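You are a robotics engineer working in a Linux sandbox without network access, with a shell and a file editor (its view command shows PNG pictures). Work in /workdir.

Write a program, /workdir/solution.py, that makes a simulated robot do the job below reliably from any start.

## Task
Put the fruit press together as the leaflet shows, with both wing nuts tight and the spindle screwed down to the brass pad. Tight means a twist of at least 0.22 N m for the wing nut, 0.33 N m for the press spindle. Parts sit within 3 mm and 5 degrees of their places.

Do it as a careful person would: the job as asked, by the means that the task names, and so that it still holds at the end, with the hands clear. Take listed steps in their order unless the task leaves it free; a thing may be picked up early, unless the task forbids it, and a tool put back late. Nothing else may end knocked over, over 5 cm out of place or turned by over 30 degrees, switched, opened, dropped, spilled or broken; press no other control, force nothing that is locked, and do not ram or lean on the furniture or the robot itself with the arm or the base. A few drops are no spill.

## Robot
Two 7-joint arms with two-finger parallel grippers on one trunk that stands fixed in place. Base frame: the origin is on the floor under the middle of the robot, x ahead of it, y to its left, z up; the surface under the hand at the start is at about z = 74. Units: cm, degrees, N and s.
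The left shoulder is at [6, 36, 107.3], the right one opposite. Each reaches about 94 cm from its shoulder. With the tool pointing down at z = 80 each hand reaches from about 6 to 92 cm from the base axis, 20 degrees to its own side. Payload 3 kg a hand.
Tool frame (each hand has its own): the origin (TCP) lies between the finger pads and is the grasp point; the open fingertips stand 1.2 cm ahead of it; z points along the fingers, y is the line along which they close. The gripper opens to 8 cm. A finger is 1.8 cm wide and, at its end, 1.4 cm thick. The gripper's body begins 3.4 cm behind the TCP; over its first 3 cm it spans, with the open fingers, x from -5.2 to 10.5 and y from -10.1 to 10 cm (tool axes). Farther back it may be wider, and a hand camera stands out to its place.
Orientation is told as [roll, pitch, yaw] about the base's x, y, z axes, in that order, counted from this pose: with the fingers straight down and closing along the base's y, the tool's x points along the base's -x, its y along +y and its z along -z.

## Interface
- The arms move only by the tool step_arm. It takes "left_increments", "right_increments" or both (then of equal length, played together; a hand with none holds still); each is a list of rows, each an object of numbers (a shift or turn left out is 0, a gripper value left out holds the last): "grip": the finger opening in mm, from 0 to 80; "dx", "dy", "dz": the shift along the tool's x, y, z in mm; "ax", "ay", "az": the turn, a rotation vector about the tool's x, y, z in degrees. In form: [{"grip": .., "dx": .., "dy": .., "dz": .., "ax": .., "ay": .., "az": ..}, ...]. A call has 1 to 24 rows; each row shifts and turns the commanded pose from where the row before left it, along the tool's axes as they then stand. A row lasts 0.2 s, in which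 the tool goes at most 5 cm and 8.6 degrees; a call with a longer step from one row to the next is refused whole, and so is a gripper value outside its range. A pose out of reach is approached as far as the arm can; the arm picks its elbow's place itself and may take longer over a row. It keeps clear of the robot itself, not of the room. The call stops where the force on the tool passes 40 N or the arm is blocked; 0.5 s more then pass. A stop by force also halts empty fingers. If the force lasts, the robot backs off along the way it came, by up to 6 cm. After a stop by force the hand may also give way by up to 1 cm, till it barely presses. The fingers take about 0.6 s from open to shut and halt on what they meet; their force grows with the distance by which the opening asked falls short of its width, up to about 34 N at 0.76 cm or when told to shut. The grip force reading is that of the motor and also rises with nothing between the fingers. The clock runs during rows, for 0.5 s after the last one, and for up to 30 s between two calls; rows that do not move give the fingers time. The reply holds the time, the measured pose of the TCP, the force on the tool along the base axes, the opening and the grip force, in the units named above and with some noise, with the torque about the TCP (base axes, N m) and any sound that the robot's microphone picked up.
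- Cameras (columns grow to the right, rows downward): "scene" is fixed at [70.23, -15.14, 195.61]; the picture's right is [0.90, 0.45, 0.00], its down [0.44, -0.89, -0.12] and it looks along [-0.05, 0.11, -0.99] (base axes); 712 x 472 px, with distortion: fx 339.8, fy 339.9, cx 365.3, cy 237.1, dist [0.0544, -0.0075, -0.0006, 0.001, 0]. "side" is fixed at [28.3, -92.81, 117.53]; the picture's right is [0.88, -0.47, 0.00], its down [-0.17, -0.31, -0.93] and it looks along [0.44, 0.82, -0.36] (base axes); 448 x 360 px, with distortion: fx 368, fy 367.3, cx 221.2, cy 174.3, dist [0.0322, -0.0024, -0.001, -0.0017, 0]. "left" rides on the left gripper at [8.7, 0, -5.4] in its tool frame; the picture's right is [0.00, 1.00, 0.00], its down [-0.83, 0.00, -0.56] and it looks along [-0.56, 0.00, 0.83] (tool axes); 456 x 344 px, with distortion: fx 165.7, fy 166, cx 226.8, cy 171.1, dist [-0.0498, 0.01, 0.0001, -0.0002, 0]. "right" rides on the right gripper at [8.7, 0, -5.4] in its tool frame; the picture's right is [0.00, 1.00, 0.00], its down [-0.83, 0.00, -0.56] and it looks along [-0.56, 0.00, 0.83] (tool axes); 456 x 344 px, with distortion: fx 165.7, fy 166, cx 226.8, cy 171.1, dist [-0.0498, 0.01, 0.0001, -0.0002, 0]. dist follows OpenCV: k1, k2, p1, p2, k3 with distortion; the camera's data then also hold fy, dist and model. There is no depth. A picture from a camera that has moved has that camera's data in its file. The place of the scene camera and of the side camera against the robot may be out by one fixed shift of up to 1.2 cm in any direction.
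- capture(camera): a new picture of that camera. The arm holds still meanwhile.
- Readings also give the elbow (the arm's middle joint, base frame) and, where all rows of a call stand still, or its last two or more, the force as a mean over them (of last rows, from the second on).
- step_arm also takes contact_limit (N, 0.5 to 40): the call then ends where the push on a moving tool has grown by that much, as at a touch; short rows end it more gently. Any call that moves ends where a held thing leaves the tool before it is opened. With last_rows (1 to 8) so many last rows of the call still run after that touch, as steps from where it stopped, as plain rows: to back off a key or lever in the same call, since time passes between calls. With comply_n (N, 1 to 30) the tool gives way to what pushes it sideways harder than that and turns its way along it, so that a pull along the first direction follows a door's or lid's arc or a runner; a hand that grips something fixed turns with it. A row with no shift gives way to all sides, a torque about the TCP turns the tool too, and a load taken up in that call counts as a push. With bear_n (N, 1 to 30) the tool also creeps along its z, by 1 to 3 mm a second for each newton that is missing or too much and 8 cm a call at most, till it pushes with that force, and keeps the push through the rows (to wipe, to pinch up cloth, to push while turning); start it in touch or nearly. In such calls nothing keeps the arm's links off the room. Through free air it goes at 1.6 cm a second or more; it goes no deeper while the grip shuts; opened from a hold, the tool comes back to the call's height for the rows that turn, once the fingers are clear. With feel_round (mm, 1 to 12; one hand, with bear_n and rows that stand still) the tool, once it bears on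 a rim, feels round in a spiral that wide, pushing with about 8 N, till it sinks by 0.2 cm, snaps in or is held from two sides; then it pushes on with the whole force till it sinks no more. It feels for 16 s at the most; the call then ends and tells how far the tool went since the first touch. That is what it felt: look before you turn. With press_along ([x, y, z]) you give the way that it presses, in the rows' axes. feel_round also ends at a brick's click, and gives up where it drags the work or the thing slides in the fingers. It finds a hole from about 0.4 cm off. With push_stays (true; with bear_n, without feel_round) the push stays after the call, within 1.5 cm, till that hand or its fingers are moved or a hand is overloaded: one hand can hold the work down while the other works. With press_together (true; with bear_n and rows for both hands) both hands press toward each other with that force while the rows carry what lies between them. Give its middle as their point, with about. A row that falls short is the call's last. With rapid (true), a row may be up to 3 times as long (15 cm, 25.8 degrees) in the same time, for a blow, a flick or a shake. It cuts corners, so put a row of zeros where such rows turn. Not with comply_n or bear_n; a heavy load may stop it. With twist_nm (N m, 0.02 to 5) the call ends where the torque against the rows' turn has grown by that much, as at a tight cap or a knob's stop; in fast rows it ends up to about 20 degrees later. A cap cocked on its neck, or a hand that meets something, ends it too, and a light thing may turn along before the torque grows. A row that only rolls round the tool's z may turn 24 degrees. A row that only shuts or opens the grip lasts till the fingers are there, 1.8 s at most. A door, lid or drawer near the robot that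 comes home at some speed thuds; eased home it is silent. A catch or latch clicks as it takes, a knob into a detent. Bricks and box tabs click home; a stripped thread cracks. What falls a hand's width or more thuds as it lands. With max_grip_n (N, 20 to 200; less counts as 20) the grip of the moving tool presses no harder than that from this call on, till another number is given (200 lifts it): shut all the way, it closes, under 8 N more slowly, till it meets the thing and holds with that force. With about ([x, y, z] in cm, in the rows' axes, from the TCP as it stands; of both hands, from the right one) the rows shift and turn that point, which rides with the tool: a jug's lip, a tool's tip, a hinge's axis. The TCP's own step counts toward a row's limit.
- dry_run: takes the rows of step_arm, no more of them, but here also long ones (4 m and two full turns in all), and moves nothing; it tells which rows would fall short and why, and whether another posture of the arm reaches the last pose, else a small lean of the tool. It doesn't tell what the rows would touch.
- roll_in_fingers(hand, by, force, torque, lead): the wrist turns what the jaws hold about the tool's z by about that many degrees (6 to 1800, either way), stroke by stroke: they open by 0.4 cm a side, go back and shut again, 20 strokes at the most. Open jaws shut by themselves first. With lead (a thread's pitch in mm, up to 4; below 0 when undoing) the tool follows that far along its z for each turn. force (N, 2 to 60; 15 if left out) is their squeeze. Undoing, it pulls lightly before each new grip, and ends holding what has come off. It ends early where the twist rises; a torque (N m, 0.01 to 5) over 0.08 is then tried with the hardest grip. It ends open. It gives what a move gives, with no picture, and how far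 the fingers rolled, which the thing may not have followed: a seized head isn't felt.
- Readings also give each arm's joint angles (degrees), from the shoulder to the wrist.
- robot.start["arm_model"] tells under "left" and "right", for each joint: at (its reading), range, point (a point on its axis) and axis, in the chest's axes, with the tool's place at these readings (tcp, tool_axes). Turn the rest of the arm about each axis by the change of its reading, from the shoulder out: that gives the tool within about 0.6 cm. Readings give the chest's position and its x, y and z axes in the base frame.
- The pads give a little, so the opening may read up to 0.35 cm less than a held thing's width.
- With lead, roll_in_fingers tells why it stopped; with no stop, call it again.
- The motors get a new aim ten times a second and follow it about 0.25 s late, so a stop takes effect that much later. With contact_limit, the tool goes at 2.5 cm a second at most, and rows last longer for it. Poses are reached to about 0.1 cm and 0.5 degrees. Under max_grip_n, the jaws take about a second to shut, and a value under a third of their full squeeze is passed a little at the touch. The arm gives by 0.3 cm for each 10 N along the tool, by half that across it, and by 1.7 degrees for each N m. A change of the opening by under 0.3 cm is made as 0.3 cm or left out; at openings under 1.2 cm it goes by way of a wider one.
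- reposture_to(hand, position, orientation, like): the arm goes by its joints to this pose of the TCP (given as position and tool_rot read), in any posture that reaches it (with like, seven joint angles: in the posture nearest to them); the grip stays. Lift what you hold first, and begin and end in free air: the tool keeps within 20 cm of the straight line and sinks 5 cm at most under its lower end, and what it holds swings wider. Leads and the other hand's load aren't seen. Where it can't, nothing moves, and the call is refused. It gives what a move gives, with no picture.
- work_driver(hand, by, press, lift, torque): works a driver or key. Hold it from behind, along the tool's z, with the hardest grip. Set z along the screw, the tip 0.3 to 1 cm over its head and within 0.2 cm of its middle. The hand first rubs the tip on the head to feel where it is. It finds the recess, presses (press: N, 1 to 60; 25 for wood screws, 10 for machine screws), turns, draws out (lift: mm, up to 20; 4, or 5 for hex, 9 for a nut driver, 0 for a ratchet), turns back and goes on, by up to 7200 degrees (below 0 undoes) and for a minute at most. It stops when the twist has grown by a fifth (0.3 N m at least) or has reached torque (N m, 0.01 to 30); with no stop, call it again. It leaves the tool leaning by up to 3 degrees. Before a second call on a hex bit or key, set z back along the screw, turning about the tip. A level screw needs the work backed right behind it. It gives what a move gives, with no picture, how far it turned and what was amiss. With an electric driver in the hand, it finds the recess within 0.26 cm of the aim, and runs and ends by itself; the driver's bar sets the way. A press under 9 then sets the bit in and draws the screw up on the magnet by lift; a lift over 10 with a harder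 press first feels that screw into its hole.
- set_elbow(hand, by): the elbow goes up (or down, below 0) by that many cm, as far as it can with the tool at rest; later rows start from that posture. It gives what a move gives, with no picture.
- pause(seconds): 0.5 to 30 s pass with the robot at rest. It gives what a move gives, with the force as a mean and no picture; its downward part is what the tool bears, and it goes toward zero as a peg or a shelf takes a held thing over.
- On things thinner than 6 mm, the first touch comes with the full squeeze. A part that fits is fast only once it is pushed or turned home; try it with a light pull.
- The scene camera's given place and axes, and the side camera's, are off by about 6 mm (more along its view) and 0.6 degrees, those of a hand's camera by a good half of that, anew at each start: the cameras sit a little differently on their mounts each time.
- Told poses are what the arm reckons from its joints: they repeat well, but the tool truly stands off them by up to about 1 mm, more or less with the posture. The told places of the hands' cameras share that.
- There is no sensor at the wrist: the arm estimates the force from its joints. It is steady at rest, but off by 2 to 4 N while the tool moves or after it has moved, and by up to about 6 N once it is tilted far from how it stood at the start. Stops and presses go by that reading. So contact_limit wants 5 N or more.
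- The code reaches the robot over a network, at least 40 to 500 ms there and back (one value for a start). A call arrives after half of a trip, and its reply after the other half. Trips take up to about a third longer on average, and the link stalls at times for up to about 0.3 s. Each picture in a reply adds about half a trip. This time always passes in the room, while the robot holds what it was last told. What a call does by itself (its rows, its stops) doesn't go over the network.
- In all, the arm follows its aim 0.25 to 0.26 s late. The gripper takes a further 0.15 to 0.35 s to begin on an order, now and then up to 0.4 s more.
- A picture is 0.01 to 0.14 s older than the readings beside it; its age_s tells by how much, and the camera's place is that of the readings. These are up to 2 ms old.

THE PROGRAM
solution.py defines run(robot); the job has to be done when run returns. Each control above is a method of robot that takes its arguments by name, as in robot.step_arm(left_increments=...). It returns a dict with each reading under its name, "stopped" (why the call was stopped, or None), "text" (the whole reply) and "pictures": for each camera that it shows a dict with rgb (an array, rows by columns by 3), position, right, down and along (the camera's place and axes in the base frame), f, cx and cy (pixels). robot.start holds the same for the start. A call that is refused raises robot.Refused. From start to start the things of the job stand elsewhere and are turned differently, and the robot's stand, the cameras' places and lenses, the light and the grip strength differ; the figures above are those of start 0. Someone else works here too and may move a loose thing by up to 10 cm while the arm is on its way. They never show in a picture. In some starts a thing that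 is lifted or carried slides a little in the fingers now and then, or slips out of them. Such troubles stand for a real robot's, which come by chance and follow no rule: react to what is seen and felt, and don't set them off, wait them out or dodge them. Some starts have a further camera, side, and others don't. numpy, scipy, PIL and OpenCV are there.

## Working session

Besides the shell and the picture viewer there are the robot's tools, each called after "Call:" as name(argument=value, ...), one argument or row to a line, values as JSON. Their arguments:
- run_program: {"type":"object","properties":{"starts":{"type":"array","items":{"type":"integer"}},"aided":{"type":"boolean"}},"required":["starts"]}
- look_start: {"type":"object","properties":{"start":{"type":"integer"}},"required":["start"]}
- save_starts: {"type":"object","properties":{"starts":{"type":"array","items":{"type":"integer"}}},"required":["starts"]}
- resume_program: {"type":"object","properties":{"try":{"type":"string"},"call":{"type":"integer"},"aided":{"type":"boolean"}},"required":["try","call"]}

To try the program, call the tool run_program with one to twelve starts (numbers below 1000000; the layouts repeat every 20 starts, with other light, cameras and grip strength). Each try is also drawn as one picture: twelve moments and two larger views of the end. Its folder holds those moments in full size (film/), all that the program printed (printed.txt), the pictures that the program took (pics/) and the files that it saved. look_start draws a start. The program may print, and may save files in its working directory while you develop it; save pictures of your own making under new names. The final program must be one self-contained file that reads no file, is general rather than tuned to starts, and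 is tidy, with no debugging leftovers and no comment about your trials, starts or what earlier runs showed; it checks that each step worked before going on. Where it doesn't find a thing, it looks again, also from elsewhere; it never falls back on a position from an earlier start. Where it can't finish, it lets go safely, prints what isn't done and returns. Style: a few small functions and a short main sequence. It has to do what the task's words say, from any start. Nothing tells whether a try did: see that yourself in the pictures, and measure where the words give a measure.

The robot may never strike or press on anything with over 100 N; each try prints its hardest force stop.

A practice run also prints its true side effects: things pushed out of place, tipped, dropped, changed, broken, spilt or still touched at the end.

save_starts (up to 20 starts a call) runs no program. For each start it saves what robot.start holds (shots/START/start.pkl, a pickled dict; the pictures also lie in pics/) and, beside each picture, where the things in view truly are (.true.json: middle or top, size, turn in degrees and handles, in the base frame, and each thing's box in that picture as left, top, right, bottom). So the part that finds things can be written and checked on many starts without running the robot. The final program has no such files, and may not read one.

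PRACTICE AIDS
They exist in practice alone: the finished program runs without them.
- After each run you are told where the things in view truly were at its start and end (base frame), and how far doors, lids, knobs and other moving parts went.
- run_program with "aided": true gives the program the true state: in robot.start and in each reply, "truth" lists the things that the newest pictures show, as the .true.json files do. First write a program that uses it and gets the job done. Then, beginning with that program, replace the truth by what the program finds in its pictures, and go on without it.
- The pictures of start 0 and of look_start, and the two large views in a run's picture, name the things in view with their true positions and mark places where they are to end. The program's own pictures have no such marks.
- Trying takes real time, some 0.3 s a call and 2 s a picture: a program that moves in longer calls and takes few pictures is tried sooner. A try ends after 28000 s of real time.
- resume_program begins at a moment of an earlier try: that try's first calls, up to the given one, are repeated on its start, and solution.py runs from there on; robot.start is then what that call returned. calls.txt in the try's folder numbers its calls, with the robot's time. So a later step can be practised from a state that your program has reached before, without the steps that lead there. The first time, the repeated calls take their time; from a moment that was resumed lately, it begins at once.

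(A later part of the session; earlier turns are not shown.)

```bash
cd /workdir; sed -n 52,200p runs/039_start207/log.txt | grep -v "cand\|rest \|elbow" | cut -c1-190
```

```text
  sight pan [-0.01  0.02  0.02  0.    0.   -1.03] 0.82
  rods [ 0.02 -0.14 -0.17  0.    0.    0.85] 0.75
    [s000]
    [s001]
choose ring 0.58 [60.65 42.58 75.63  0.    0.    0.94] [  61.52    2.69   78.5     0.      0.   -125.83]
  sight ring [-0.1   0.01  0.02  0.    0.   -0.07] 0.96
  sight ring [ 0.22  0.1  -0.13  0.    0.   -3.78] 0.04
    [s002]
Setback with the ring: the ring is not where it was.
    [s003]
##### seat_ring
=== state at 148.4
spot ring [57.   42.06 74.    0.    0.   25.  ] 0.84
spot ring [56.67 41.72 74.    0.    0.   25.  ] 0.9
  sight ring [ 0.33 -0.02  0.19  0.    0.   -0.69] 0.97
spot pan [56.87  6.29 74.    0.    0.    0.  ] 0.92
  sight pan [-0.01  0.03  0.04  0.    0.   -0.86] 0.79
  rods [ 0.02 -0.14 -0.18  0.    0.    0.91] 0.7
    [s004]
    [s005]
choose ring 0.57 [57.58 47.97 75.69  0.    0.   -5.69] [  61.52    2.69   78.5     0.      0.   -125.78]
  sight ring [-0.11 -0.01 -0.04  0.    0.   -0.17] 0.96
  sight ring [ 0.02 -0.01 -0.    0.    0.   -0.02] 0.96
  shut t=191.3 [57.49 47.93 75.62  0.1  -0.1  -5.8 ] F [0.9 0.4 2.4] T [0.05 0.27 0.05] open 2.2 26.0  
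  held [ 0.01  0.02  0.02 -0.   -0.02  0.84] 0.98
  slid? [ 0.01  0.02  0.02  0.01 -0.01  0.87] 0.98 False
  sight pan [ 0.13  0.13  0.07  0.    0.   -0.72] 0.75
    [s006]
  held [ 0.02 -0.01 -0.01 -0.05 -0.    0.02] 0.97
  slid? [ 0.02 -0.01 -0.01 -0.05 -0.    0.02] 0.97 False
  sight pan [ 0.15  0.14  0.07  0.    0.   -0.84] 0.71
    [s007]
  miss [-0.05  0.01  0.03 -0.1  -0.08 -0.16]
  lowered, 12.71 left t=208.4 [  61.52    2.77   91.18    0.     -0.2  -125.  ] F [ 1.1 -2.2 -0.7] T [ 0.14 -0.08  0.09] open 2.2 26.4  
  held [-0.05  0.02 -0.02 -0.01  0.01  0.  ] 0.99
  slid? [-0.05  0.02 -0.02 -0.01  0.01  0.01] 0.99 False
  sight pan [ 0.12  0.12  0.1   0.    0.   -0.81] 0.74
    [s008]
  miss [-0.06 -0.    0.05 -0.08 -0.07 -0.16]
  held [ 0.06  0.04  0.04 -0.13  0.01 -0.04] 0.25
  slid? [ 0.08 -0.02  0.03  0.07 -5.74 -0.18] 0.95 True
  lowered, 11.61 left t=214.6 [  61.57    2.8    90.09    0.     -0.3  -125.2 ] F [ 0.1 -0.4  0.7] T [-0.01 -0.05 -0.07] open 2.2 26.1  
  held [ 0.    0.02 -0.01 -0.21 -1.05  0.22] 0.98
  slid? [ 0.01  0.02 -0.01 -0.24 -1.15  0.19] 0.98 False
  sight pan [ 0.1   0.04 -0.08  0.    0.   -0.81] 0.73
    [s009]
  miss [ 0.02 -0.   -0.05 -0.29 -1.09 -0.25]
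  held [-0.01 -0.02 -0.02 -0.03 -0.11 -0.12] 0.98
  slid? [-0.01 -0.02 -0.02 -0.04 -0.13 -0.13] 0.98 False
  sight pan [ 0.1   0.06 -0.07  0.    0.   -0.73] 0.72
    [s010]
  miss [ 0.02 -0.01  0.02 -0.08 -0.19 -0.2 ]
  held [ 0.08  0.04  0.05 -0.08 -0.21  0.05] 0.35
  slid? [ 0.02 -0.01  0.04  0.32 -4.82  0.61] 0.98 True
  lowered, 11.45 left t=225.9 [  61.44    2.73   89.95    0.2     6.9  -124.9 ] F [ 0.2 -1.2 -1.1] T [-0.01  0.    0.09] open 2.2 26.0  
  held [-0.01  0.02 -0.02 -0.04  0.2   0.04] 0.98
  slid? [-0.01  0.02 -0.02 -0.04  0.22  0.05] 0.98 False
  sight pan [ 0.14  0.03 -0.07  0.    0.   -0.48] 0.74
    [s011]
  miss [-0.03 -0.03  0.02  0.29  0.27  0.1 ]
  STOP t=234.9 [  61.45    2.63   90.93    0.1    11.3  -124.5 ] F [-0.2  0.  -2.5] T [-0.09 -0.19 -0.17] open 2.2 25.7 stopped in row 4 (left hand): the force on the tool changed  
  lowered, 12.47 left t=234.9 [  61.45    2.63   90.93    0.1    11.3  -124.5 ] F [-0.2  0.  -2.5] T [-0.09 -0.19 -0.17] open 2.2 25.7 stopped in row 4 (left hand): the force on the tool cha
  held [-0.04 -0.02  0.02  0.04  0.26  0.08] 0.98
  slid? [-0.04 -0.02  0.02  0.06  0.29  0.1 ] 0.98 False
  sight pan [ 0.11  0.03 -0.09  0.    0.   -0.53] 0.72
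    [s012]
  miss [ 0.14 -0.07 -0.07  0.12  0.08  0.24]
  held [ 0.    0.04 -0.    0.02  0.02 -0.  ] 0.98
  slid? [ 0.    0.04 -0.    0.02  0.02  0.  ] 0.98 False
  sight pan [ 0.11  0.02 -0.08  0.    0.   -0.55] 0.74
    [s013]
  miss [ 0.07 -0.07 -0.03  0.12  0.11  0.24]
  held [-0.01  0.01  0.04 -0.13  0.05  0.01] 0.32
  slid? [ 0.03 -0.03  0.01 -0.01 -6.    0.06] 0.98 True
  lowered, 11.49 left t=245.0 [  61.5     2.87   89.99    0.2    11.1  -124.5 ] F [-0.2 -0.8  0.6] T [-0.16 -0.05 -0.01] open 2.24 26.3  
  held [-0.04 -0.01 -0.   -0.16 -0.44  0.15] 0.98
  slid? [-0.03 -0.01 -0.01 -0.18 -0.49  0.13] 0.98 False
  sight pan [ 0.14  0.05 -0.07  0.    0.   -0.32] 0.81
    [s014]
  miss [-0.01  0.02  0.05  0.09 -0.14 -0.05]
  STOP t=252.4 [  61.57    2.74   90.54    0.2    17.4  -124.2 ] F [-0.3  0.1 -2. ] T [ 0.09 -0.19 -0.11] open 2.24 25.9 stopped in row 5 (left hand): the force on the tool changed  
  lowered, 12.03 left t=252.4 [  61.57    2.74   90.54    0.2    17.4  -124.2 ] F [-0.3  0.1 -2. ] T [ 0.09 -0.19 -0.11] open 2.24 25.9 stopped in row 5 (left hand): the force on the tool ch
  held [-0.    0.08  0.04 -0.05 -0.47 -0.13] 0.35
  slid? [ 0.03  0.06 -0.02 -0.19 -4.39  0.17] 0.96 True
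  sight pan [ 0.14  0.01 -0.06  0.    0.   -0.22] 0.78
    [s015]
  miss [ 0.04  0.05 -0.05 -1.51 -3.81 -0.16]
  held [-0.   -0.04  0.06 -0.01 -0.36 -0.16] 0.98
  slid? [-0.   -0.05  0.06  0.   -0.39 -0.17] 0.98 False
  sight pan [ 0.19  0.01 -0.08  0.    0.   -0.01] 0.82
    [s016]
  miss [ 0.11  0.01  0.03  0.02 -0.28  0.42]
  held [-0.   -0.01 -0.09  0.1   0.4   0.27] 0.36
  slid? [-0.03 -0.   -0.08  0.58  4.09  0.46] 0.97 True
  lowered, 11.84 left t=262.2 [  61.35    2.63   90.17   -0.5    22.6  -124.  ] F [ 1.9 -1.2  1.9] T [-0.12  0.15 -0.08] open 2.24 25.5  
  held [-0.03 -0.   -0.   -0.57  2.1   0.16] 0.96
  slid? [-0.05 -0.    0.   -0.56  2.35  0.27] 0.97 False
  sight pan [ 0.15  0.03 -0.06  0.    0.   -0.18] 0.84
    [s017]
  miss [-0.01 -0.03 -0.04  1.35  2.06 -0.51]
  held [ 0.01 -0.02  0.02  0.06  0.41  0.02] 0.96
  slid? [ 0.   -0.02  0.02  0.08  0.46  0.04] 0.98 False
  sight pan [ 0.16  0.02 -0.07  0.    0.   -0.18] 0.83
    [s018]
  miss [0.08 0.04 0.1  0.08 0.6  0.  ]
  STOP t=273.5 [  61.4     2.44   90.99    0.2    15.6  -123.3 ] F [-1.7 -1.  -2. ] T [-0.04 -0.25 -0.19] open 2.2 25.6 stopped in row 4 (left hand): the force on the tool changed  
  lowered, 12.50 left t=273.5 [  61.4     2.44   90.99    0.2    15.6  -123.3 ] F [-1.7 -1.  -2. ] T [-0.04 -0.25 -0.19] open 2.2 25.6 stopped in row 4 (left hand): the force on the tool cha
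  held [-0.03  0.04 -0.02  0.28  0.28 -0.16] 0.97
  slid? [-0.03  0.04 -0.02  0.3   0.32 -0.15] 0.97 False
  sight pan [ 0.15  0.02 -0.07  0.    0.   -0.18] 0.83
    [s019]
  miss [ 0.06 -0.03  0.03 -0.15  0.24  0.18]
  STOP t=279.5 [  61.67    3.07   90.96    0.1    15.5  -123.2 ] F [ 0.2 -1.2 -0.7] T [ 0.05  0.01 -0.07] open 2.2 26.1 stopped in row 4 (left hand): the force on the tool changed  
  lowered, 12.52 left t=279.5 [  61.67    3.07   90.96    0.1    15.5  -123.2 ] F [ 0.2 -1.2 -0.7] T [ 0.05  0.01 -0.07] open 2.2 26.1 stopped in row 4 (left hand): the force on the tool cha
  held [ 0.   -0.02  0.04 -0.13  0.22 -0.04] 0.97
  slid? [-0.   -0.02  0.04 -0.13  0.24 -0.03] 0.97 False
  sight pan [ 0.14  0.02 -0.08  0.    0.   -0.29] 0.82
    [s020]
  miss [-0.04  0.02 -0.11  0.72 -0.08 -0.13]
  held [ 0.    0.03  0.03 -0.08 -0.14  0.09] 0.34
  slid? [ 0.02 -0.01 -0.   -0.05 -5.79  0.65] 0.97 True
  lowered, 11.45 left t=286.1 [  61.52    2.86   89.99    0.6    15.2  -123.2 ] F [ 0.4  0.  -2.1] T [ 0.05  0.   -0.19] open 2.24 26.2  
  held [-0.02  0.   -0.   -0.06 -0.07 -0.24] 0.97
  slid? [-0.02  0.   -0.01 -0.08 -0.08 -0.25] 0.97 False
  sight pan [ 0.16  0.02 -0.06  0.    0.   -0.05] 0.83
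    [s021]
  miss [ 0.05  0.02 -0.01  0.4  -0.19  0.19]
  held [ 0.03 -0.02  0.    0.07 -0.53  0.03] 0.98
  slid? [ 0.04 -0.02 -0.    0.06 -0.58  0.01] 0.98 False
  STOP t=301.1 [  61.57    2.8    84.34    0.6    20.8  -123.5 ] F [ 2.8  1.2 -2.8] T [-0.55  0.62  0.16] open 2.24 25.7 stopped in row 17 (left hand): the force on the tool changed 
  lowered, 5.82 left t=301.1 [  61.57    2.8    84.34    0.6    20.8  -123.5 ] F [ 2.8  1.2 -2.8] T [-0.55  0.62  0.16] open 2.24 25.7 stopped in row 17 (left hand): the force on the tool ch
Setback with the ring: the ring does not go in.
    [s022]
  STOP t=305.8 [  61.55    2.78   84.22    0.3    20.8  -123.4 ] F [-0.4  0.5 -0.4] T [-0.02 -0.05 -0.04] open 2.24 26.1 stopped in row 9 (left hand): the force on the tool changed  
##### retrieve
=== state at 308.9
```

```bash
cd /workdir; sed -n 55,135p runs/039_start211/log.txt | grep -v "cand\|rest \|elbow" | cut -c1-190; echo ======; sed -n 58,92p runs/039_start205/log.txt | cut -c1-190; grep -n "40 N\|passed\|force on the tool p" runs/039_start205/log.txt | head; grep -n STOP runs/039_start205/log.txt | grep -v "force on the tool ch\|torque\|twist" | cut -c1-250
```

```text
  rods [ 0.11  0.04 -0.05  0.    0.    0.58] 0.54
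    [s000]
    [s001]
choose ring 0.54 [ 68.32  35.31  75.54   0.     0.   -31.48] [  64.24   -6.79   78.49    0.      0.   -114.87]
  sight ring [ 0.12 -0.02 -0.    0.    0.   -0.01] 0.95
  sight ring [-0.03  0.   -0.01  0.    0.   -0.  ] 0.95
  shut t=177.0 [ 68.37  35.33  75.55   0.1    0.1  -31.6 ] F [-0.3  0.3  1.2] T [-0.02  0.05  0.05] open 2.21 20.9  
  held [-0.01  0.04 -0.04 -0.2  -0.11 -0.27] 0.96
  slid? [-0.    0.04 -0.04 -0.22 -0.13 -0.29] 0.95 False
  sight pan [ 0.15  0.06  0.03  0.    0.   -0.06] 0.78
    [s002]
  held [-0.01  0.02 -0.   -0.   -0.06 -0.03] 0.95
  slid? [-0.01  0.02 -0.   -0.   -0.07 -0.03] 0.95 False
  sight pan [0.15 0.07 0.04 0.   0.   0.25] 0.77
    [s003]
  miss [ 0.   -0.01 -0.01 -0.17 -0.1  -0.12]
  lowered, 12.68 left t=195.3 [  64.19   -6.69   91.14   -0.2     0.1  -115.4 ] F [ 0.1  1.2 -2.9] T [-0.2  -0.07  0.09] open 2.21 21.2  
  held [ 0.01 -0.03 -0.02 -0.01  0.02  0.01] 0.91
  slid? [ 0.01 -0.03 -0.02 -0.02  0.02  0.01] 0.91 False
  sight pan [0.12 0.06 0.06 0.   0.   0.28] 0.8
    [s004]
  miss [-0.11 -0.07 -0.   -0.15 -0.09 -0.13]
  held [ 0.03  0.03  0.02 -0.45 -2.04 -0.53] 0.89
  slid? [ 0.04  0.02  0.01 -0.53 -2.25 -0.62] 0.9 False
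  lowered, 11.43 left t=202.7 [  64.24   -6.73   89.94   -0.2     0.2  -115.2 ] F [ 3.   1.6 -3.5] T [ 0.02 -0.1   0.18] open 2.21 21.1  
  held [-0.    0.    0.03 -0.23 -0.15 -0.15] 0.9
  slid? [-0.    0.    0.03 -0.24 -0.17 -0.16] 0.9 False
  sight pan [0.13 0.08 0.05 0.   0.   0.86] 0.84
    [s005]
  miss [-0.01 -0.05 -0.06  0.22 -0.05  0.35]
  held [ 0.01  0.01 -0.02 -0.05 -0.33  0.08] 0.3
  slid? [ 0.05 -0.04 -0.06  0.42 -5.19 -0.39] 0.88 True
  lowered, 11.72 left t=212.5 [  64.2    -6.71   90.09   -0.9     2.4  -116.1 ] F [ 3.5 -1.2 -0.2] T [-0.15 -0.09  0.12] open 2.21 21.2  
  held [ 0.03  0.02  0.04 -0.43 -0.77 -0.04] 0.92
  slid? [ 0.04  0.02  0.03 -0.46 -0.85 -0.08] 0.92 False
  sight pan [0.15 0.09 0.03 0.   0.   0.31] 0.89
    [s006]
  miss [-0.02  0.02 -0.09  0.07 -0.97  0.27]
  held [ 0.01  0.02 -0.02 -0.04 -0.03 -0.05] 0.94
  slid? [ 0.01  0.02 -0.02 -0.04 -0.04 -0.05] 0.94 False
  sight pan [0.17 0.11 0.04 0.   0.   0.2 ] 0.88
    [s007]
  miss [-0.05 -0.06  0.02 -0.09  0.03 -0.09]
  held [ 0.08  0.04  0.03  0.08 -0.28 -0.25] 0.38
  slid? [ 0.07 -0.   -0.01  0.56 -5.46  0.23] 0.91 True
  lowered, 11.73 left t=226.3 [  64.06   -6.92   90.07   -1.1     8.2  -116.8 ] F [ 0.4  1.  -0.9] T [-0.09 -0.01  0.22] open 2.21 21.3  
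  held [-0.05 -0.01  0.02 -0.24 -0.86  0.14] 0.96
  slid? [-0.05 -0.01  0.02 -0.27 -0.94  0.12] 0.96 False
  sight pan [0.17 0.11 0.02 0.   0.   0.14] 0.94
    [s008]
  miss [ 0.02 -0.05 -0.05 -0.15 -0.66 -0.17]
  STOP t=235.1 [  64.22   -6.71   90.67   -0.7    14.8  -116.4 ] F [ 1.5 -0.2 -1.7] T [-0.15 -0.02  0.21] open 2.23 20.8 stopped in row 5 (left hand): the force on the tool changed  
  lowered, 12.22 left t=235.1 [  64.22   -6.71   90.67   -0.7    14.8  -116.4 ] F [ 1.5 -0.2 -1.7] T [-0.15 -0.02  0.21] open 2.23 20.8 stopped in row 5 (left hand): the force on the tool ch
  held [ 0.06  0.01 -0.    0.36 -0.86 -0.15] 0.95
  slid? [ 0.06  0.01 -0.01  0.36 -0.94 -0.19] 0.95 False
  sight pan [0.15 0.12 0.02 0.   0.   0.17] 0.93
    [s009]
  miss [ 0.04 -0.07  0.01 -0.53 -0.5   0.6 ]
  held [-0.01  0.02 -0.02 -0.05  0.85 -0.41] 0.94
  slid? [-0.01  0.02 -0.02 -0.05  0.92 -0.4 ] 0.95 False
  STOP t=251.5 [  64.25   -6.94   79.4    -0.2    14.5  -116.7 ] F [ 1.1  0.2 -3.9] T [-0.17  0.03 -0.04] open 2.23 21.0 stopped in row 5 (left hand): the force on the tool changed  
  lowered, 0.95 left t=251.5 [  64.25   -6.94   79.4    -0.2    14.5  -116.7 ] F [ 1.1  0.2 -3.9] T [-0.17  0.03 -0.04] open 2.23 21.0 stopped in row 5 (left hand): the force on the tool cha
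  STOP t=253.5 [  64.09   -6.89   89.77   -0.2    15.   -116.5 ] F [2.5 0.7 0.3] T [-0.06  0.21  0.1 ] open 0.0 15.9 stopped in row 6 (left hand): the held thing left the tool;  
Setback with the ring: the ring has slipped out of the fingers.
    [s010]
##### retrieve
=== state at 256.4
======
    [s000]
    [s001]
choose ring 0.56 [72.95 22.68 75.62  0.    0.    1.05] [ 69.5   -5.    78.51   0.     0.   -89.4 ]
  elbow 30.3 32.8 -22.9 [17.7, 31.0, -7.7]
  sight ring [ 0.04 -0.03 -0.03  0.    0.   -0.06] 0.94
  sight ring [-0.04  0.03  0.01  0.    0.    0.03] 0.93
  shut t=186.4 [72.92 22.71 75.67  0.2   0.    1.4 ] F [ 1.   1.4 -0.2] T [-0.25  0.12 -0.06] open 2.18 26.2  
  held [-0.05 -0.01 -0.03 -0.22 -0.11  0.41] 0.91
  slid? [-0.05 -0.01 -0.03 -0.24 -0.12  0.42] 0.91 False
  sight pan [ 0.02  0.03  0.03  0.    0.   -0.6 ] 0.91
    [s002]
  held [ 0.02 -0.02  0.04 -0.03  0.06 -0.01] 0.93
  slid? [ 0.02 -0.02  0.04 -0.02  0.06 -0.  ] 0.93 False
  sight pan [ 0.03  0.05  0.01  0.    0.   -0.52] 0.89
    [s003]
  miss [-0.02  0.07 -0.01 -0.05 -0.05  0.  ]
  lowered, 12.63 left t=204.6 [ 69.55  -4.95  91.21  -0.1    0.   -88.6 ] F [ 0.7  0.2 -2. ] T [-0.09 -0.15 -0.05] open 2.18 25.9  
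  held [-0.03  0.02 -0.02  0.01 -0.    0.03] 0.91
  slid? [-0.03  0.02 -0.02  0.01 -0.    0.03] 0.91 False
  sight pan [ 0.04  0.06  0.    0.    0.   -0.5 ] 0.85
    [s004]
  miss [ 0.04  0.05 -0.01 -0.06 -0.05 -0.02]
  held [-0.   -0.01 -0.03  0.01  0.1  -0.03] 0.93
  slid? [ 0.   -0.01 -0.03  0.    0.11 -0.03] 0.93 False
  STOP t=222.5 [ 69.56  -4.87  79.22  -0.2    0.   -88.6 ] F [ 1.5  0.1 -2.9] T [ 0.   -0.12  0.1 ] open 2.18 25.8 stopped in row 7 (left hand): the force on the tool changed  
  lowered, 0.70 left t=222.5 [ 69.56  -4.87  79.22  -0.2    0.   -88.6 ] F [ 1.5  0.1 -2.9] T [ 0.   -0.12  0.1 ] open 2.18 25.8 stopped in row 7 (left hand): the force on the tool changed  
  stands [-0.03  0.    0.1   0.02 -0.09 -0.12] 0.98
    [s005]
##### seat_stave
=== state at 227.9
spot rack [53.29 29.37 74.    0.    0.   95.  ] 0.91
  sight rack [-0.31  0.65  0.06  0.    0.   -1.21] 0.75
choose stave 0.35 [ 50.44  17.33  84.31   0.    -7.   -86.21] [  67.64   -9.26   87.05    0.     -7.   -134.4 ]
  sight rack [-0.01  0.05 -0.02  0.    0.    0.1 ] 0.75
  sight stave [-0.01  0.01 -0.    0.    0.   -0.26] 1.0
454:  STOP t=1095.9 [  63.21    4.12   93.2    -0.5     0.2  -145.3 ] F [ 0.7  0.3 -0.5] T [ 0.05  0.06 -0.14] open 1.63 26.3 stopped in row 2 (right hand): the force on the tool passed  {'stops so far': '1, the hardest at 40 N'}
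455:  turned in t=1095.9 [  63.21    4.12   93.2    -0.5     0.2  -145.3 ] F [ 0.7  0.3 -0.5] T [ 0.05  0.06 -0.14] open 1.63 26.3 stopped in row 2 (right hand): the force on the tool passed  {'stops so far': '1, the hardest at 40 N'}
456:  pulled t=1096.9 [  63.2     4.14   93.8    -0.6     0.2  -145.3 ] F [-1.4 -0.4 -1.2] T [ 0.03 -0.24 -0.2 ] open 1.63 26.3  {'stops so far': '1, the hardest at 40 N'}
462:  STOP t=1104.0 [  63.22    4.09   93.1    -0.1    -0.1  -139.8 ] F [0.6 0.3 0.8] T [ 0.16  0.13 -0.32] open 1.63 25.7 stopped in row 8 (right hand): the force on the tool changed {'stops so far': '1, the hardest at 40 N'}
464:  turned in t=1109.3 [ 63.41   4.1   93.     0.3   -0.4  -49.6 ] F [4.3 7.4 1.9] T [ 0.1   0.19 -0.13] open 1.63 25.6  {'stops so far': '1, the hardest at 40 N'}
465:  pulled t=1110.3 [ 63.41   4.1   93.01   0.2   -0.4  -49.5 ] F [ 3.9  5.5 -8.9] T [ 0.02  0.15 -0.15] open 1.63 25.9  {'stops so far': '1, the hardest at 40 N'}
466:  stroke [63.34  4.  ] 0.38 t=1118.2 [63.08  4.23 92.93  0.2   0.1  -5.3 ] F [-5.4  4.7  0.1] T [ 0.1   0.05 -0.21] open 1.63 26.1  {'stops so far': '1, the hardest at 40 N'}
467:  stroke [63.27  4.11] 0.88 t=1127.6 [63.25  4.2  92.79  0.1  -0.2  -4.9 ] F [ 2.9  5.5 -0.5] T [-0.02 -0.2  -0.26] open 1.63 26.1  {'stops so far': '1, the hardest at 40 N'}
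468:  stroke [63.27  4.17] 1.38 t=1135.7 [63.26  4.2  92.77  0.1  -0.1  -5.5 ] F [0.5 2.9 2.4] T [ 0.1  -0.11 -0.29] open 1.63 25.9  {'stops so far': '1, the hardest at 40 N'}
469:  stroke [63.26  4.19] 1.88 t=1144.5 [63.28  4.21 92.62  0.1   0.1  -5.4 ] F [1.1 3.5 1.2] T [ 0.18 -0.07 -0.3 ] open 1.63 25.5  {'stops so far': '1, the hardest at 40 N'}
454:  STOP t=1095.9 [  63.21    4.12   93.2    -0.5     0.2  -145.3 ] F [ 0.7  0.3 -0.5] T [ 0.05  0.06 -0.14] open 1.63 26.3 stopped in row 2 (right hand): the force on the tool passed  {'stops so far': '1, the hardest at 40 N'}
```

```bash
cd /workdir && ls && wc -l src/*.py && cat src/e_hands.py
```

```text
__pycache__
build.sh
final.sh
pics
runs
shots
solution.py
src
src_025
src_031
src_032
src_033
src_034
src_035
src_036
src_037
src_038
src_039
start0
tmp
   299 src/a_geom.py
   143 src/b_view.py
   109 src/b_wplan.py
    68 src/b_xcloud.py
   171 src/c_arm.py
   435 src/d_bench.py
    58 src/dev.py
   380 src/e_hands.py
    96 src/f_screw.py
   241 src/g_job.py
  2000 total


# ---------------------------------------------------------------- choosing a grasp

class Grasp(collections.namedtuple("Grasp", "cost pose width play askance give", defaults=[0, 0.5])):
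    """A hand's pose on a thing. Fingers that come askance swivel the thing as they shut; by give they may shut further."""

    def on(self, pose):
        return pose @ self.pose @ frame(yaw=self.askance) if self.askance else pose @ self.pose


WALL = [frame(yaw=angle) for angle in range(0, 360, 15)]
PINCHES = {
    "stave": [(0.1 * abs(z - 6.5), frame((0, 0, z), yaw), width)
              for z in (1.2, 3.5, 5, 6.5, 8.8) for yaw, width in ((0, 1.0), (90, 2.4))],
    "ring": [(0, turn @ shift(0, 6.15, 1.0), 2.2) for turn in WALL],
    "hoop": [(0, turn @ shift(0, 6.1, 0.7), 2.1) for turn in WALL],
    "ram": [(0, turn @ shift(z=z), 3.8) for turn in WALL[:12] for z in (6, 9.6)],
    "pad": [(0, turn @ shift(z=0.8), 2.35) for turn in WALL[:12]],
    "bar": [(0.2 * abs(x), frame((x, 0, 0.8), roll=roll), width)
            for x in (-6, -3, 0, 3, 6) for roll, width in ((0, 3.2), (90, 1.6))],
    "nut": [(0, shift(z=0.6), 1.7), (1, frame((0, 0, 0.8), roll=90), 1.6)]
    + [(0.5, frame((0, 0, 1.3), yaw), 3.8) for yaw in (70, 90, 110)],
    "spindle": [(0, shift(z=z), 1.3) for z in (3, 4.8)] + [(1, frame((0, 0, 7.7), 90), 2.35)]
    + [(0.1 * abs(y), frame((0, y, 7.55), roll=90), 1.4) for y in (-3.6, -2.4, 2.4, 3.6)],
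}


def wall_grasps(radius, z, width):
    return [Grasp(0.015 * abs(pitch), turn @ tool((0, radius, z + 0.006 * abs(pitch)), yaw, pitch), width, 2.2)
            for turn in WALL for yaw in (0, 180) for pitch in (0, 15, 28, -15)]


def top_grasps(z, width, step, pitches=(0, 15, -15, 28), play=1.6):
    return [Grasp(0.015 * abs(pitch), tool((0, 0, z + 0.006 * abs(pitch)), yaw, pitch), width, play)
            for yaw in range(0, 360, step) for pitch in pitches]


def pinches(thing):
    """Grasps from above, at any slant, for a thing that may lie anyhow."""
    slants = [frame(pitch=pitch) @ frame(yaw=yaw) for pitch in range(0, 360, 10) for yaw in (0, 180)]
    grasps = [(cost, middle @ slant, width) for cost, middle, width in PINCHES[thing.name] for slant in slants]
    askances = (0, 16, -16, 29, -29) if thing.shape is STAVE else (0,)
    return [Grasp(cost + back + 0.01 * lean(thing.pose @ pose @ DOWN) + 0.15 * abs(askance), pose @ shift(z=-back), width,
                  1.3 + 0.04 * abs(askance), askance, 2.5 if thing.shape is NUT else 0.5)
            for cost, pose, width in grasps if lean(thing.pose @ pose @ DOWN) < 44
            for back in (0.2, 0.55, 0.72, 0.9, 1.15) for askance in askances]


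def grabs(thing):
    """Rough grasps from above, at any heading, for a small thing that may shift in them."""
    skin = carry(thing.pose, thing.shape.skin)
    at = (*thing.middle[:2], max(TABLE, skin[:, 2].min()) + 1.45)
    return [Grasp(0.01 * lean(hand @ DOWN), inv(thing.pose) @ hand, 2 * abs(carry(inv(hand), skin)[:, 1]).max(), 1.3, give=4)
            for hand in (tool(at, yaw, pitch) for yaw in range(0, 360, 10) for pitch in (0, 4, -4, 11, -11))]


def crowding(bench, arm, hand, opening, thing, pose, but=()):
    """A cost for a hand that holds a thing at that pose: how near it comes to other things and to the table."""
    if carry(hand, fingers(opening).skin)[:, 2].min() < TABLE + 0.08:
        return np.inf
    own = thing.shape, pose
    obstacles = [(shape, place) for shape, place in bench.others(thing, *but) if apart(place, hand) < 45]
    palm = np.r_[gaps([(PALM, hand), (FOREARM, arm.forearm(hand))], obstacles + [own]),
                 min(1.5, carry(hand, PALM.skin)[:, 2].min() - TABLE)]
    tips = np.r_[gaps([(fingers(opening), hand)], obstacles, 1.0), gaps([(fingers(opening), hand)], [own], 0.2) * 5]
    if min(palm.min() - 0.2, tips.min() - 0.1) < 0:
        return np.inf
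    return ((1.5 - palm) ** 2).sum() + ((1.0 - tips) ** 2).sum()


def in_the_way(hand, opening, things):
    return [thing for thing in things if gaps([(PALM, hand), (fingers(opening), hand)], [(thing.shape, thing.pose)]).min() < 0.5]


def hidden(points, hand, obstacles):
    """Whether the obstacles hide most of the points from a hand's camera."""
    eye, covered = (hand @ MOUNT)[:3, 3], np.zeros(len(points), bool)
    for shape, place in obstacles:
        covered |= shape.hides(carry(inv(place), points), carry(inv(place), eye), 0.3)
    return covered.mean() > 0.8


def out_of_sight(bench, thing, hand):
    return hidden(carry(thing.pose, thing.shape.skin), hand, bench.near(thing.pose, thing, *bench.riders(thing)))


def strain(arm, hand, rise):
    """A cost for a hand's pose: how near it lies to the ends of the arm's reach and of the wrist's turn."""
    slant, twist = lean(hand @ DOWN), arm.twist(hand)
    if slant > 73 or abs(twist) > 155 or slant > 45 and (hand[2, 0] < 0.65 or not -30 < arm.sign * twist < 120):
        return np.inf
    near, far = sorted((arm.stretch(hand), arm.stretch(up(hand, rise))))
    if far > -0.6:
        return np.inf
    return (0.03 * max(0, far + 5) ** 2 + 0.5 * max(0, -52 - near) + 0.02 * max(0, abs(twist) - 135)
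            + abs(twist) * (0.008 if slant > 45 else 0.001) + 0.02 * max(0, slant - 45) + 2 * abs(hand[2, 1]))


def handy(bench, arm, thing, grasps, pose, limit):
    """Whether one of the grasps, on the thing at that pose, stays under the limit in strain and in crowding."""
    return any(strain(arm, pose @ grasp.pose, 12) < limit
               and crowding(bench, arm, pose @ grasp.pose, grasp.width + 2, thing, pose) < limit for grasp in grasps)


def choose(bench, arm, thing, grasps, seats, movable=()):
    """The best grasp and seat: clear of other things, or of as many of the movable ones as may be, and in reach at both ends."""
    def rise(seat):
        return np.clip(TABLE + ROD_TOP + 1.5 - seat[2, 3], 4, 11 if thing.shape is STAVE else 16)

    order, refusals = itertools.count(), 0
    queue = sorted((grasp.cost + strain(arm, grasp.on(thing.pose), 12), next(order), 0, grasp, None) for grasp in grasps)
    while queue and queue[0][0] < np.inf and refusals < 60:
        cost, _, stage, grasp, seat = heapq.heappop(queue)
        hand = grasp.on(thing.pose) if seat is None else seat @ grasp.pose
        if stage == 0:
            extra = crowding(bench, arm, hand, grasp.width + grasp.play, thing, thing.pose, movable)
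            if extra < np.inf:
                extra += 3 * len(in_the_way(hand, grasp.width + grasp.play, movable)) + out_of_sight(bench, thing, over(hand, 3))
                extra += sum(apart(hand, other) < 2 and norm(offset(hand, other)[3:]) < 40 for other in bench.failed_grasps)
            onward = [(extra, None)]
        elif stage == 1:
            onward = [(strain(arm, seat @ grasp.pose, rise(seat)), seat) for seat in seats]
        elif stage == 2:
            staves = [(shape, place) for shape, place in bench.near(seat, thing) if shape is STAVE is thing.shape]
            blind = hidden(carry(seat, [(0, 0, 2.5)]), up(hand, 2), staves)
            onward = [(crowding(bench, arm, hand, grasp.width + 1.2, thing, seat) + 0.5 * blind, seat)]
        else:
            bench.call(arm)
            if arm.reaches([up(grasp.on(thing.pose), 12), grasp.on(thing.pose), up(hand, rise(seat)), hand]):
                print("choose", thing.name, round(cost, 2), six(thing.pose @ grasp.pose @ DOWN), six(hand @ DOWN))  # dev
                return grasp, seat
            onward, refusals = [], refusals + 1
        for extra, seat in onward:
            if extra < np.inf:
                heapq.heappush(queue, (cost + extra, next(order), stage + 1, grasp, seat))
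    raise NoWay(f"no way to take the {thing.name} to its place")


# ---------------------------------------------------------------- taking and placing

ASIDE = [(0, 0, 0), (0, 0, 0), (0.15, 0, 0), (-0.15, 0, 0), (0, 0.15, 0), (0, -0.15, 0),
         (0.35, 0, 0), (-0.35, 0, 0), (0, 0, 0.7), (0, 0, -0.7)]


def beside(arm, goal, aside):
    """A goal shifted along the hand's heading and across it, and turned."""
    return shift(*carry(frame(yaw=heading(arm.pose @ DOWN)), (*aside[:2], 0))) @ goal @ frame(yaw=aside[2])


def over(hand, height):
    """A hand's pose on its way down, with the fingers on either side of what they are to take."""
    way = np.array([0, 0, 1]) - hand[2, 1] * hand[:3, 1]
    return shift(*way * height / norm(way)) @ hand


def approach(bench, arm, thing, grasp):
    """Looks twice on the way down, and shuts the fingers on the thing."""
    def sight(height, mark):
        arm.go(up(over(grasp.on(thing.pose), 3), height), pace=2.5)
        if not out_of_sight(bench, mark, arm.pose) and bench.sight(mark, [arm.look()], reach=4 if mark.askew else 7) > 2:
            raise Setback(f"the {mark.name} has been moved")

    bench.cross(arm, up(over(grasp.on(thing.pose), 3), 6), grip=grasp.width + grasp.play)
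    sight(6, thing.base or thing)
    thing.loosen()
    sight(0, thing)
    hand = grasp.on(thing.pose)
    arm.go(over(hand, 1.8), pace=1.5)
    if arm.move(hand, pace=1, contact_limit=12) and apart(arm.pose, hand) > 0.3:
        raise Setback(f"the fingers met something at the {thing.name}")
    arm.grip(0)
    show(arm, "  shut")  # dev
    if not grasp.width - grasp.give < arm.opening < grasp.width + 0.3:
        raise Setback(f"the fingers missed the {thing.name}")


def take(bench, arm, thing, grasp):
    """Grasps a thing and lifts it a little. If that fails twice at one place, the thing may not lie as it seemed to."""
    try:
        approach(bench, arm, thing, grasp)
    except Setback:
        hand = grasp.on(thing.pose)
        if not thing.base and any(apart(hand, other) < 8 for other in bench.failed_grasps):
            thing.lay(thing.pose, askew=True)
        bench.failed_grasps.append(hand)
        raise
    bench.failed_grasps.clear()
    held = inv(arm.pose) @ grasp.on(thing.pose) @ inv(grasp.pose)
    arm.load, arm.held, arm.knocked, thing.local = thing, shift(y=(inv(grasp.pose) - held)[1, 3]) @ held, False, None
    if arm.move(up(arm.aim, max(2.5, thing.depth + 1)), pace=0.5, contact_limit=25):
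        raise Setback(f"the {thing.name} does not come free")


def slid(shape, pose, view, others):
    """The pose that fits a load best if it has slid down or swung in the fingers, and its support."""
    sag = inv(view.hand)[:3, 2] * (-1, 0, -1)
    if shape in (PAD, NUT):
        slides, spread, reach = [shift(*drop * sag) for drop in (0.2, 0.45)], (0.04, 0.05, 0.3, 0.2, 0.25, 0.3), 3
    else:
        slides = [shift(*drop * sag) @ frame(pitch=pitch) for drop in (0, 0.6, 1.2) for pitch in (0, -8, 8, -18, 18)]
        spread, reach = (0.6, 0.08, 0.6, 0.5, 8, 0.5), 6
    guesses = [view.hand @ slide @ inv(view.hand) @ pose for slide in slides]
    return best(fit(shape, guess, [view], spread, reach, others, pivot=view.hand) for guess in guesses)


def in_hand(bench, arm, view):
    """Corrects how the load lies in the fingers. A slide is believed only where the picture clearly shows it."""
    shape, before = arm.load.shape, view.hand @ arm.held
    others = [(Backdrop(other.solids) if other is shape else other, place) for other, place in bench.near(view.hand)]
    if shape is SPINDLE:
        rolled = [before @ frame(yaw=yaw) for yaw in (0, 4, -4)]
        pose, support = best(fit(shape, guess, [view], (0.08, 0.08, 0.08, 0, 0, 3), 6, others) for guess in rolled)
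        print("  rolled", offset(before, pose)[5], round(support, 2))  # dev
        before = pose if support > 0.45 else before
    pose, support = fit(shape, before, [view], (0.1, 0.05, 0.04, 0.2, 0.25, 0.3), 3, others, pivot=view.hand)
    print("  held", offset(view.hand, pose @ inv(before) @ view.hand), round(support, 2))  # dev
    pose = pose if support > 0.4 else before
    if shape is not STAVE or arm.knocked:
        moved, backing = slid(shape, before, view, others)
        gone = support < 0.3 and shape not in (PAD, NUT, STAVE)
        clear = backing > max(0.65, 0 if arm.knocked else support + 0.15) and outdoes(shape, moved, pose, view, others)
        print("  slid?", offset(view.hand, moved @ inv(before) @ view.hand), round(backing, 2), clear or gone and backing > 0.5)  # dev
        if clear or gone and backing > 0.5:
            pose = moved
        elif gone:
            snapshot(view, [(shape, pose)], "slid")  # dev
            raise Setback(f"the {arm.load.name} does not lie in the fingers as it did")
    arm.held = inv(view.hand) @ pose
    return shape, pose


def watch(bench, arm, base, reach):
    """Corrects the places of the load and of its base by a picture. The load hides too much of the pan or block to go by."""
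    view = arm.look()
    load = in_hand(bench, arm, view)
    if base is bench.pan:
        if apart(bench.measure(base, [view], reach, load), base.pose) > 1.2:
            raise Setback("the pan has been moved")
    elif base is not bench.block:
        bench.sight(base, [view], reach, load)
    snapshot(view, [load, (bench.whole(base), base.pose)], "up")  # dev


def line_up(bench, arm, base, seat, height):
    """Brings the load to that height over its seat on the base, by what the camera shows of both."""
    for _ in range(4):
        arm.go(up(base.pose @ seat, height) @ inv(arm.held), pace=2)
        watch(bench, arm, base, 4)
        miss = offset(up(base.pose @ seat, height), arm.pose @ arm.held)
        print("  miss", miss)  # dev
        if norm(miss[:2]) < 0.15 and norm(miss[3:]) < 1:
            break


def lower(bench, arm, goal, entry, end):
    """Lowers the load past the height at which it meets its counterpart, and on to the end. Tells how high it stays."""
    arm.go(up(goal, entry + 0.3) @ inv(arm.held))
    caught = arm.move(up(goal, entry - 0.7 if entry - end > 3 else entry - 0.5) @ inv(arm.held), pace=0.3, contact_limit=8)
    if not caught and entry - end > 3:
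        in_hand(bench, arm, arm.look())
        caught = lean(arm.pose @ arm.held) > 2
    if not caught:
        arm.move(up(goal, end) @ inv(arm.held), pace=0.4, contact_limit=10)
    show(arm, "  lowered, %.2f left" % (arm.pose @ arm.held - goal)[2, 3])  # dev
    return (arm.pose @ arm.held - goal)[2, 3]


def insert(bench, arm, base, seat, entries):
    """Puts the load in its seat on the base; at the heights of the entries it meets its counterpart."""
    thing = arm.load
    thing.seats.append((base, seat, entries[0]))
    bench.cross(arm, up(base.pose @ seat, entries[0] + 0.5) @ inv(arm.held))
    watch(bench, arm, base, 6)
    for entry, next_entry in zip(entries, [*entries[1:], -1.3]):
        for aside in ASIDE:
            line_up(bench, arm, base, seat, entry + 0.4)
            goal = beside(arm, base.pose @ seat, np.multiply(aside, 2.3 if base is bench.block else 1))
            left = lower(bench, arm, goal, entry, next_entry + 0.5)
            if -0.65 < left < (next_entry + 0.7 if next_entry > 0 else min(entry / 2, 0.8)):
                break
            arm.knocked = True
        else:
            raise Setback(f"the {thing.name} does not go in")
    thing.attach(base, seat, entries[0])
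    release(arm, 1.25)
    verify(bench, arm, thing)


def release(arm, play):
    """Opens the fingers and draws them back."""
    arm.load = None
    arm.grip(min(8, arm.opening + play))
    arm.go(arm.aim @ shift(z=-4.5), pace=1.5)


def verify(bench, arm, thing):
    """Checks by a picture that a thing has stayed in its seat."""
    view = arm.look()
    pose, support = fit(thing.shape, thing.pose, [view], (0.3, 0.3, 0.3, 3, 3, 3), 4, bench.near(thing.pose, thing))
    miss = offset(thing.pose, pose)
    print("  stands", miss, round(support, 2))  # dev
    snapshot(view, [(thing.shape, pose)], "stands")  # dev
    if support < 0.35 or norm(miss[:2]) > 0.45 or miss[2] > 0.6 or norm(miss[3:5]) > 6:
        thing.lay(thing.pose, askew=True)
        raise Setback(f"the {thing.name} does not sit in its place")


def set_down(bench, arm, place):
    """Puts the load on the table."""
    thing = arm.load
    bench.cross(arm, up(place, 2) @ inv(arm.held))
    if arm.move(up(place, 2) @ inv(arm.held), pace=0.5, contact_limit=12):
        raise Setback(f"the {thing.name} has met something over the table")
    in_hand(bench, arm, arm.look())
    arm.go(up(place, 0.8) @ inv(arm.held), pace=1)
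    arm.move(up(place, -0.3) @ inv(arm.held), pace=0.25, contact_limit=6)
    show(arm, "  set down, %.2f left" % (arm.pose @ arm.held - place)[2, 3])  # dev
    thing.settle(place)
    thing.sure, thing.askew = False, thing.askew or not thing.marks
    release(arm, 1.6)


def move_aside(bench, arm, thing, grasps):
    """Moves a thing, with this arm or else the other, to a free place on the table where this arm can use one of the grasps."""
    places = [place for place in bench.free_places(thing, [thing.rest]) if handy(bench, arm, thing, grasps, place, 0.8)]
    for helper in sorted(bench.arms, key=lambda helper: helper is not arm):
        try:
            grasp, place = choose(bench, helper, thing, pinches(thing), places)
        except NoWay:
            continue
        take(bench, helper, thing, grasp)
        return set_down(bench, helper, place)
    raise NoWay(f"no way to move the {thing.name}")


def fetch(bench, arm, thing, grasps, base, seats):
    """Takes a thing by a grasp that suits one of the seats on the base, and tells which. If it lies badly, it is moved first."""
    for last in (False, True):
        bench.find(base)
        bench.find(thing)
        try:
            grasp, seat = choose(bench, arm, thing, grasps, [base.pose @ seat for seat in seats])
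        except NoWay:
            if last or thing.base or not thing.marks:
                raise
            move_aside(bench, arm, thing, grasps)
        else:
            seat = inv(base.pose) @ seat
            take(bench, arm, thing, grasp)
            return seat


def transfer(bench, arm, thing, grasps, base, seats, entries):
    insert(bench, arm, base, fetch(bench, arm, thing, grasps, base, seats), entries)


def sight_rods(bench, arm):
    """Corrects the pan's place by a look straight down each rod, and gives these views."""
    bench.find(bench.pan)
    views = []
    for rod in RODS:
        eye = carry(bench.pan.pose @ rod, (0, 0, ROD_TOP + 8.5))
        hands = [frame(eye, arm.azimuth(shift(*eye)) + yaw) @ DOWN @ shift(*-MOUNT[:3, 3]) for yaw in range(0, 360, 30)]
        bench.travel(arm, arm.within_reach(min(hands, key=lambda hand: strain(arm, hand, 2) + 0.002 * abs(arm.twist(hand))), 0.6))
        views.append(arm.look())
    pose, support = fit(TIPS, up(bench.pan.pose, TABLE - bench.pan.pose[2, 3]), views, reach=6)
    print("  rods", offset(bench.pan.pose, pose), round(support, 2))  # dev
    for v in views: snapshot(v, [(TIPS, pose)], "rod")  # dev
    if support < 0.4:
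        raise Setback("the rods are not where they were")
    bench.pan.put(pose)
    return views


def off_centre(bench, arm, thing):
    """How far a thing in the pan is from the middle between the rods."""
    bench.sight(thing, sight_rods(bench, arm))
    print("  centre", thing.name, (bench.pan.pose - thing.pose)[:2, 3])  # dev
    return (bench.pan.pose - thing.pose)[:2, 3]
```

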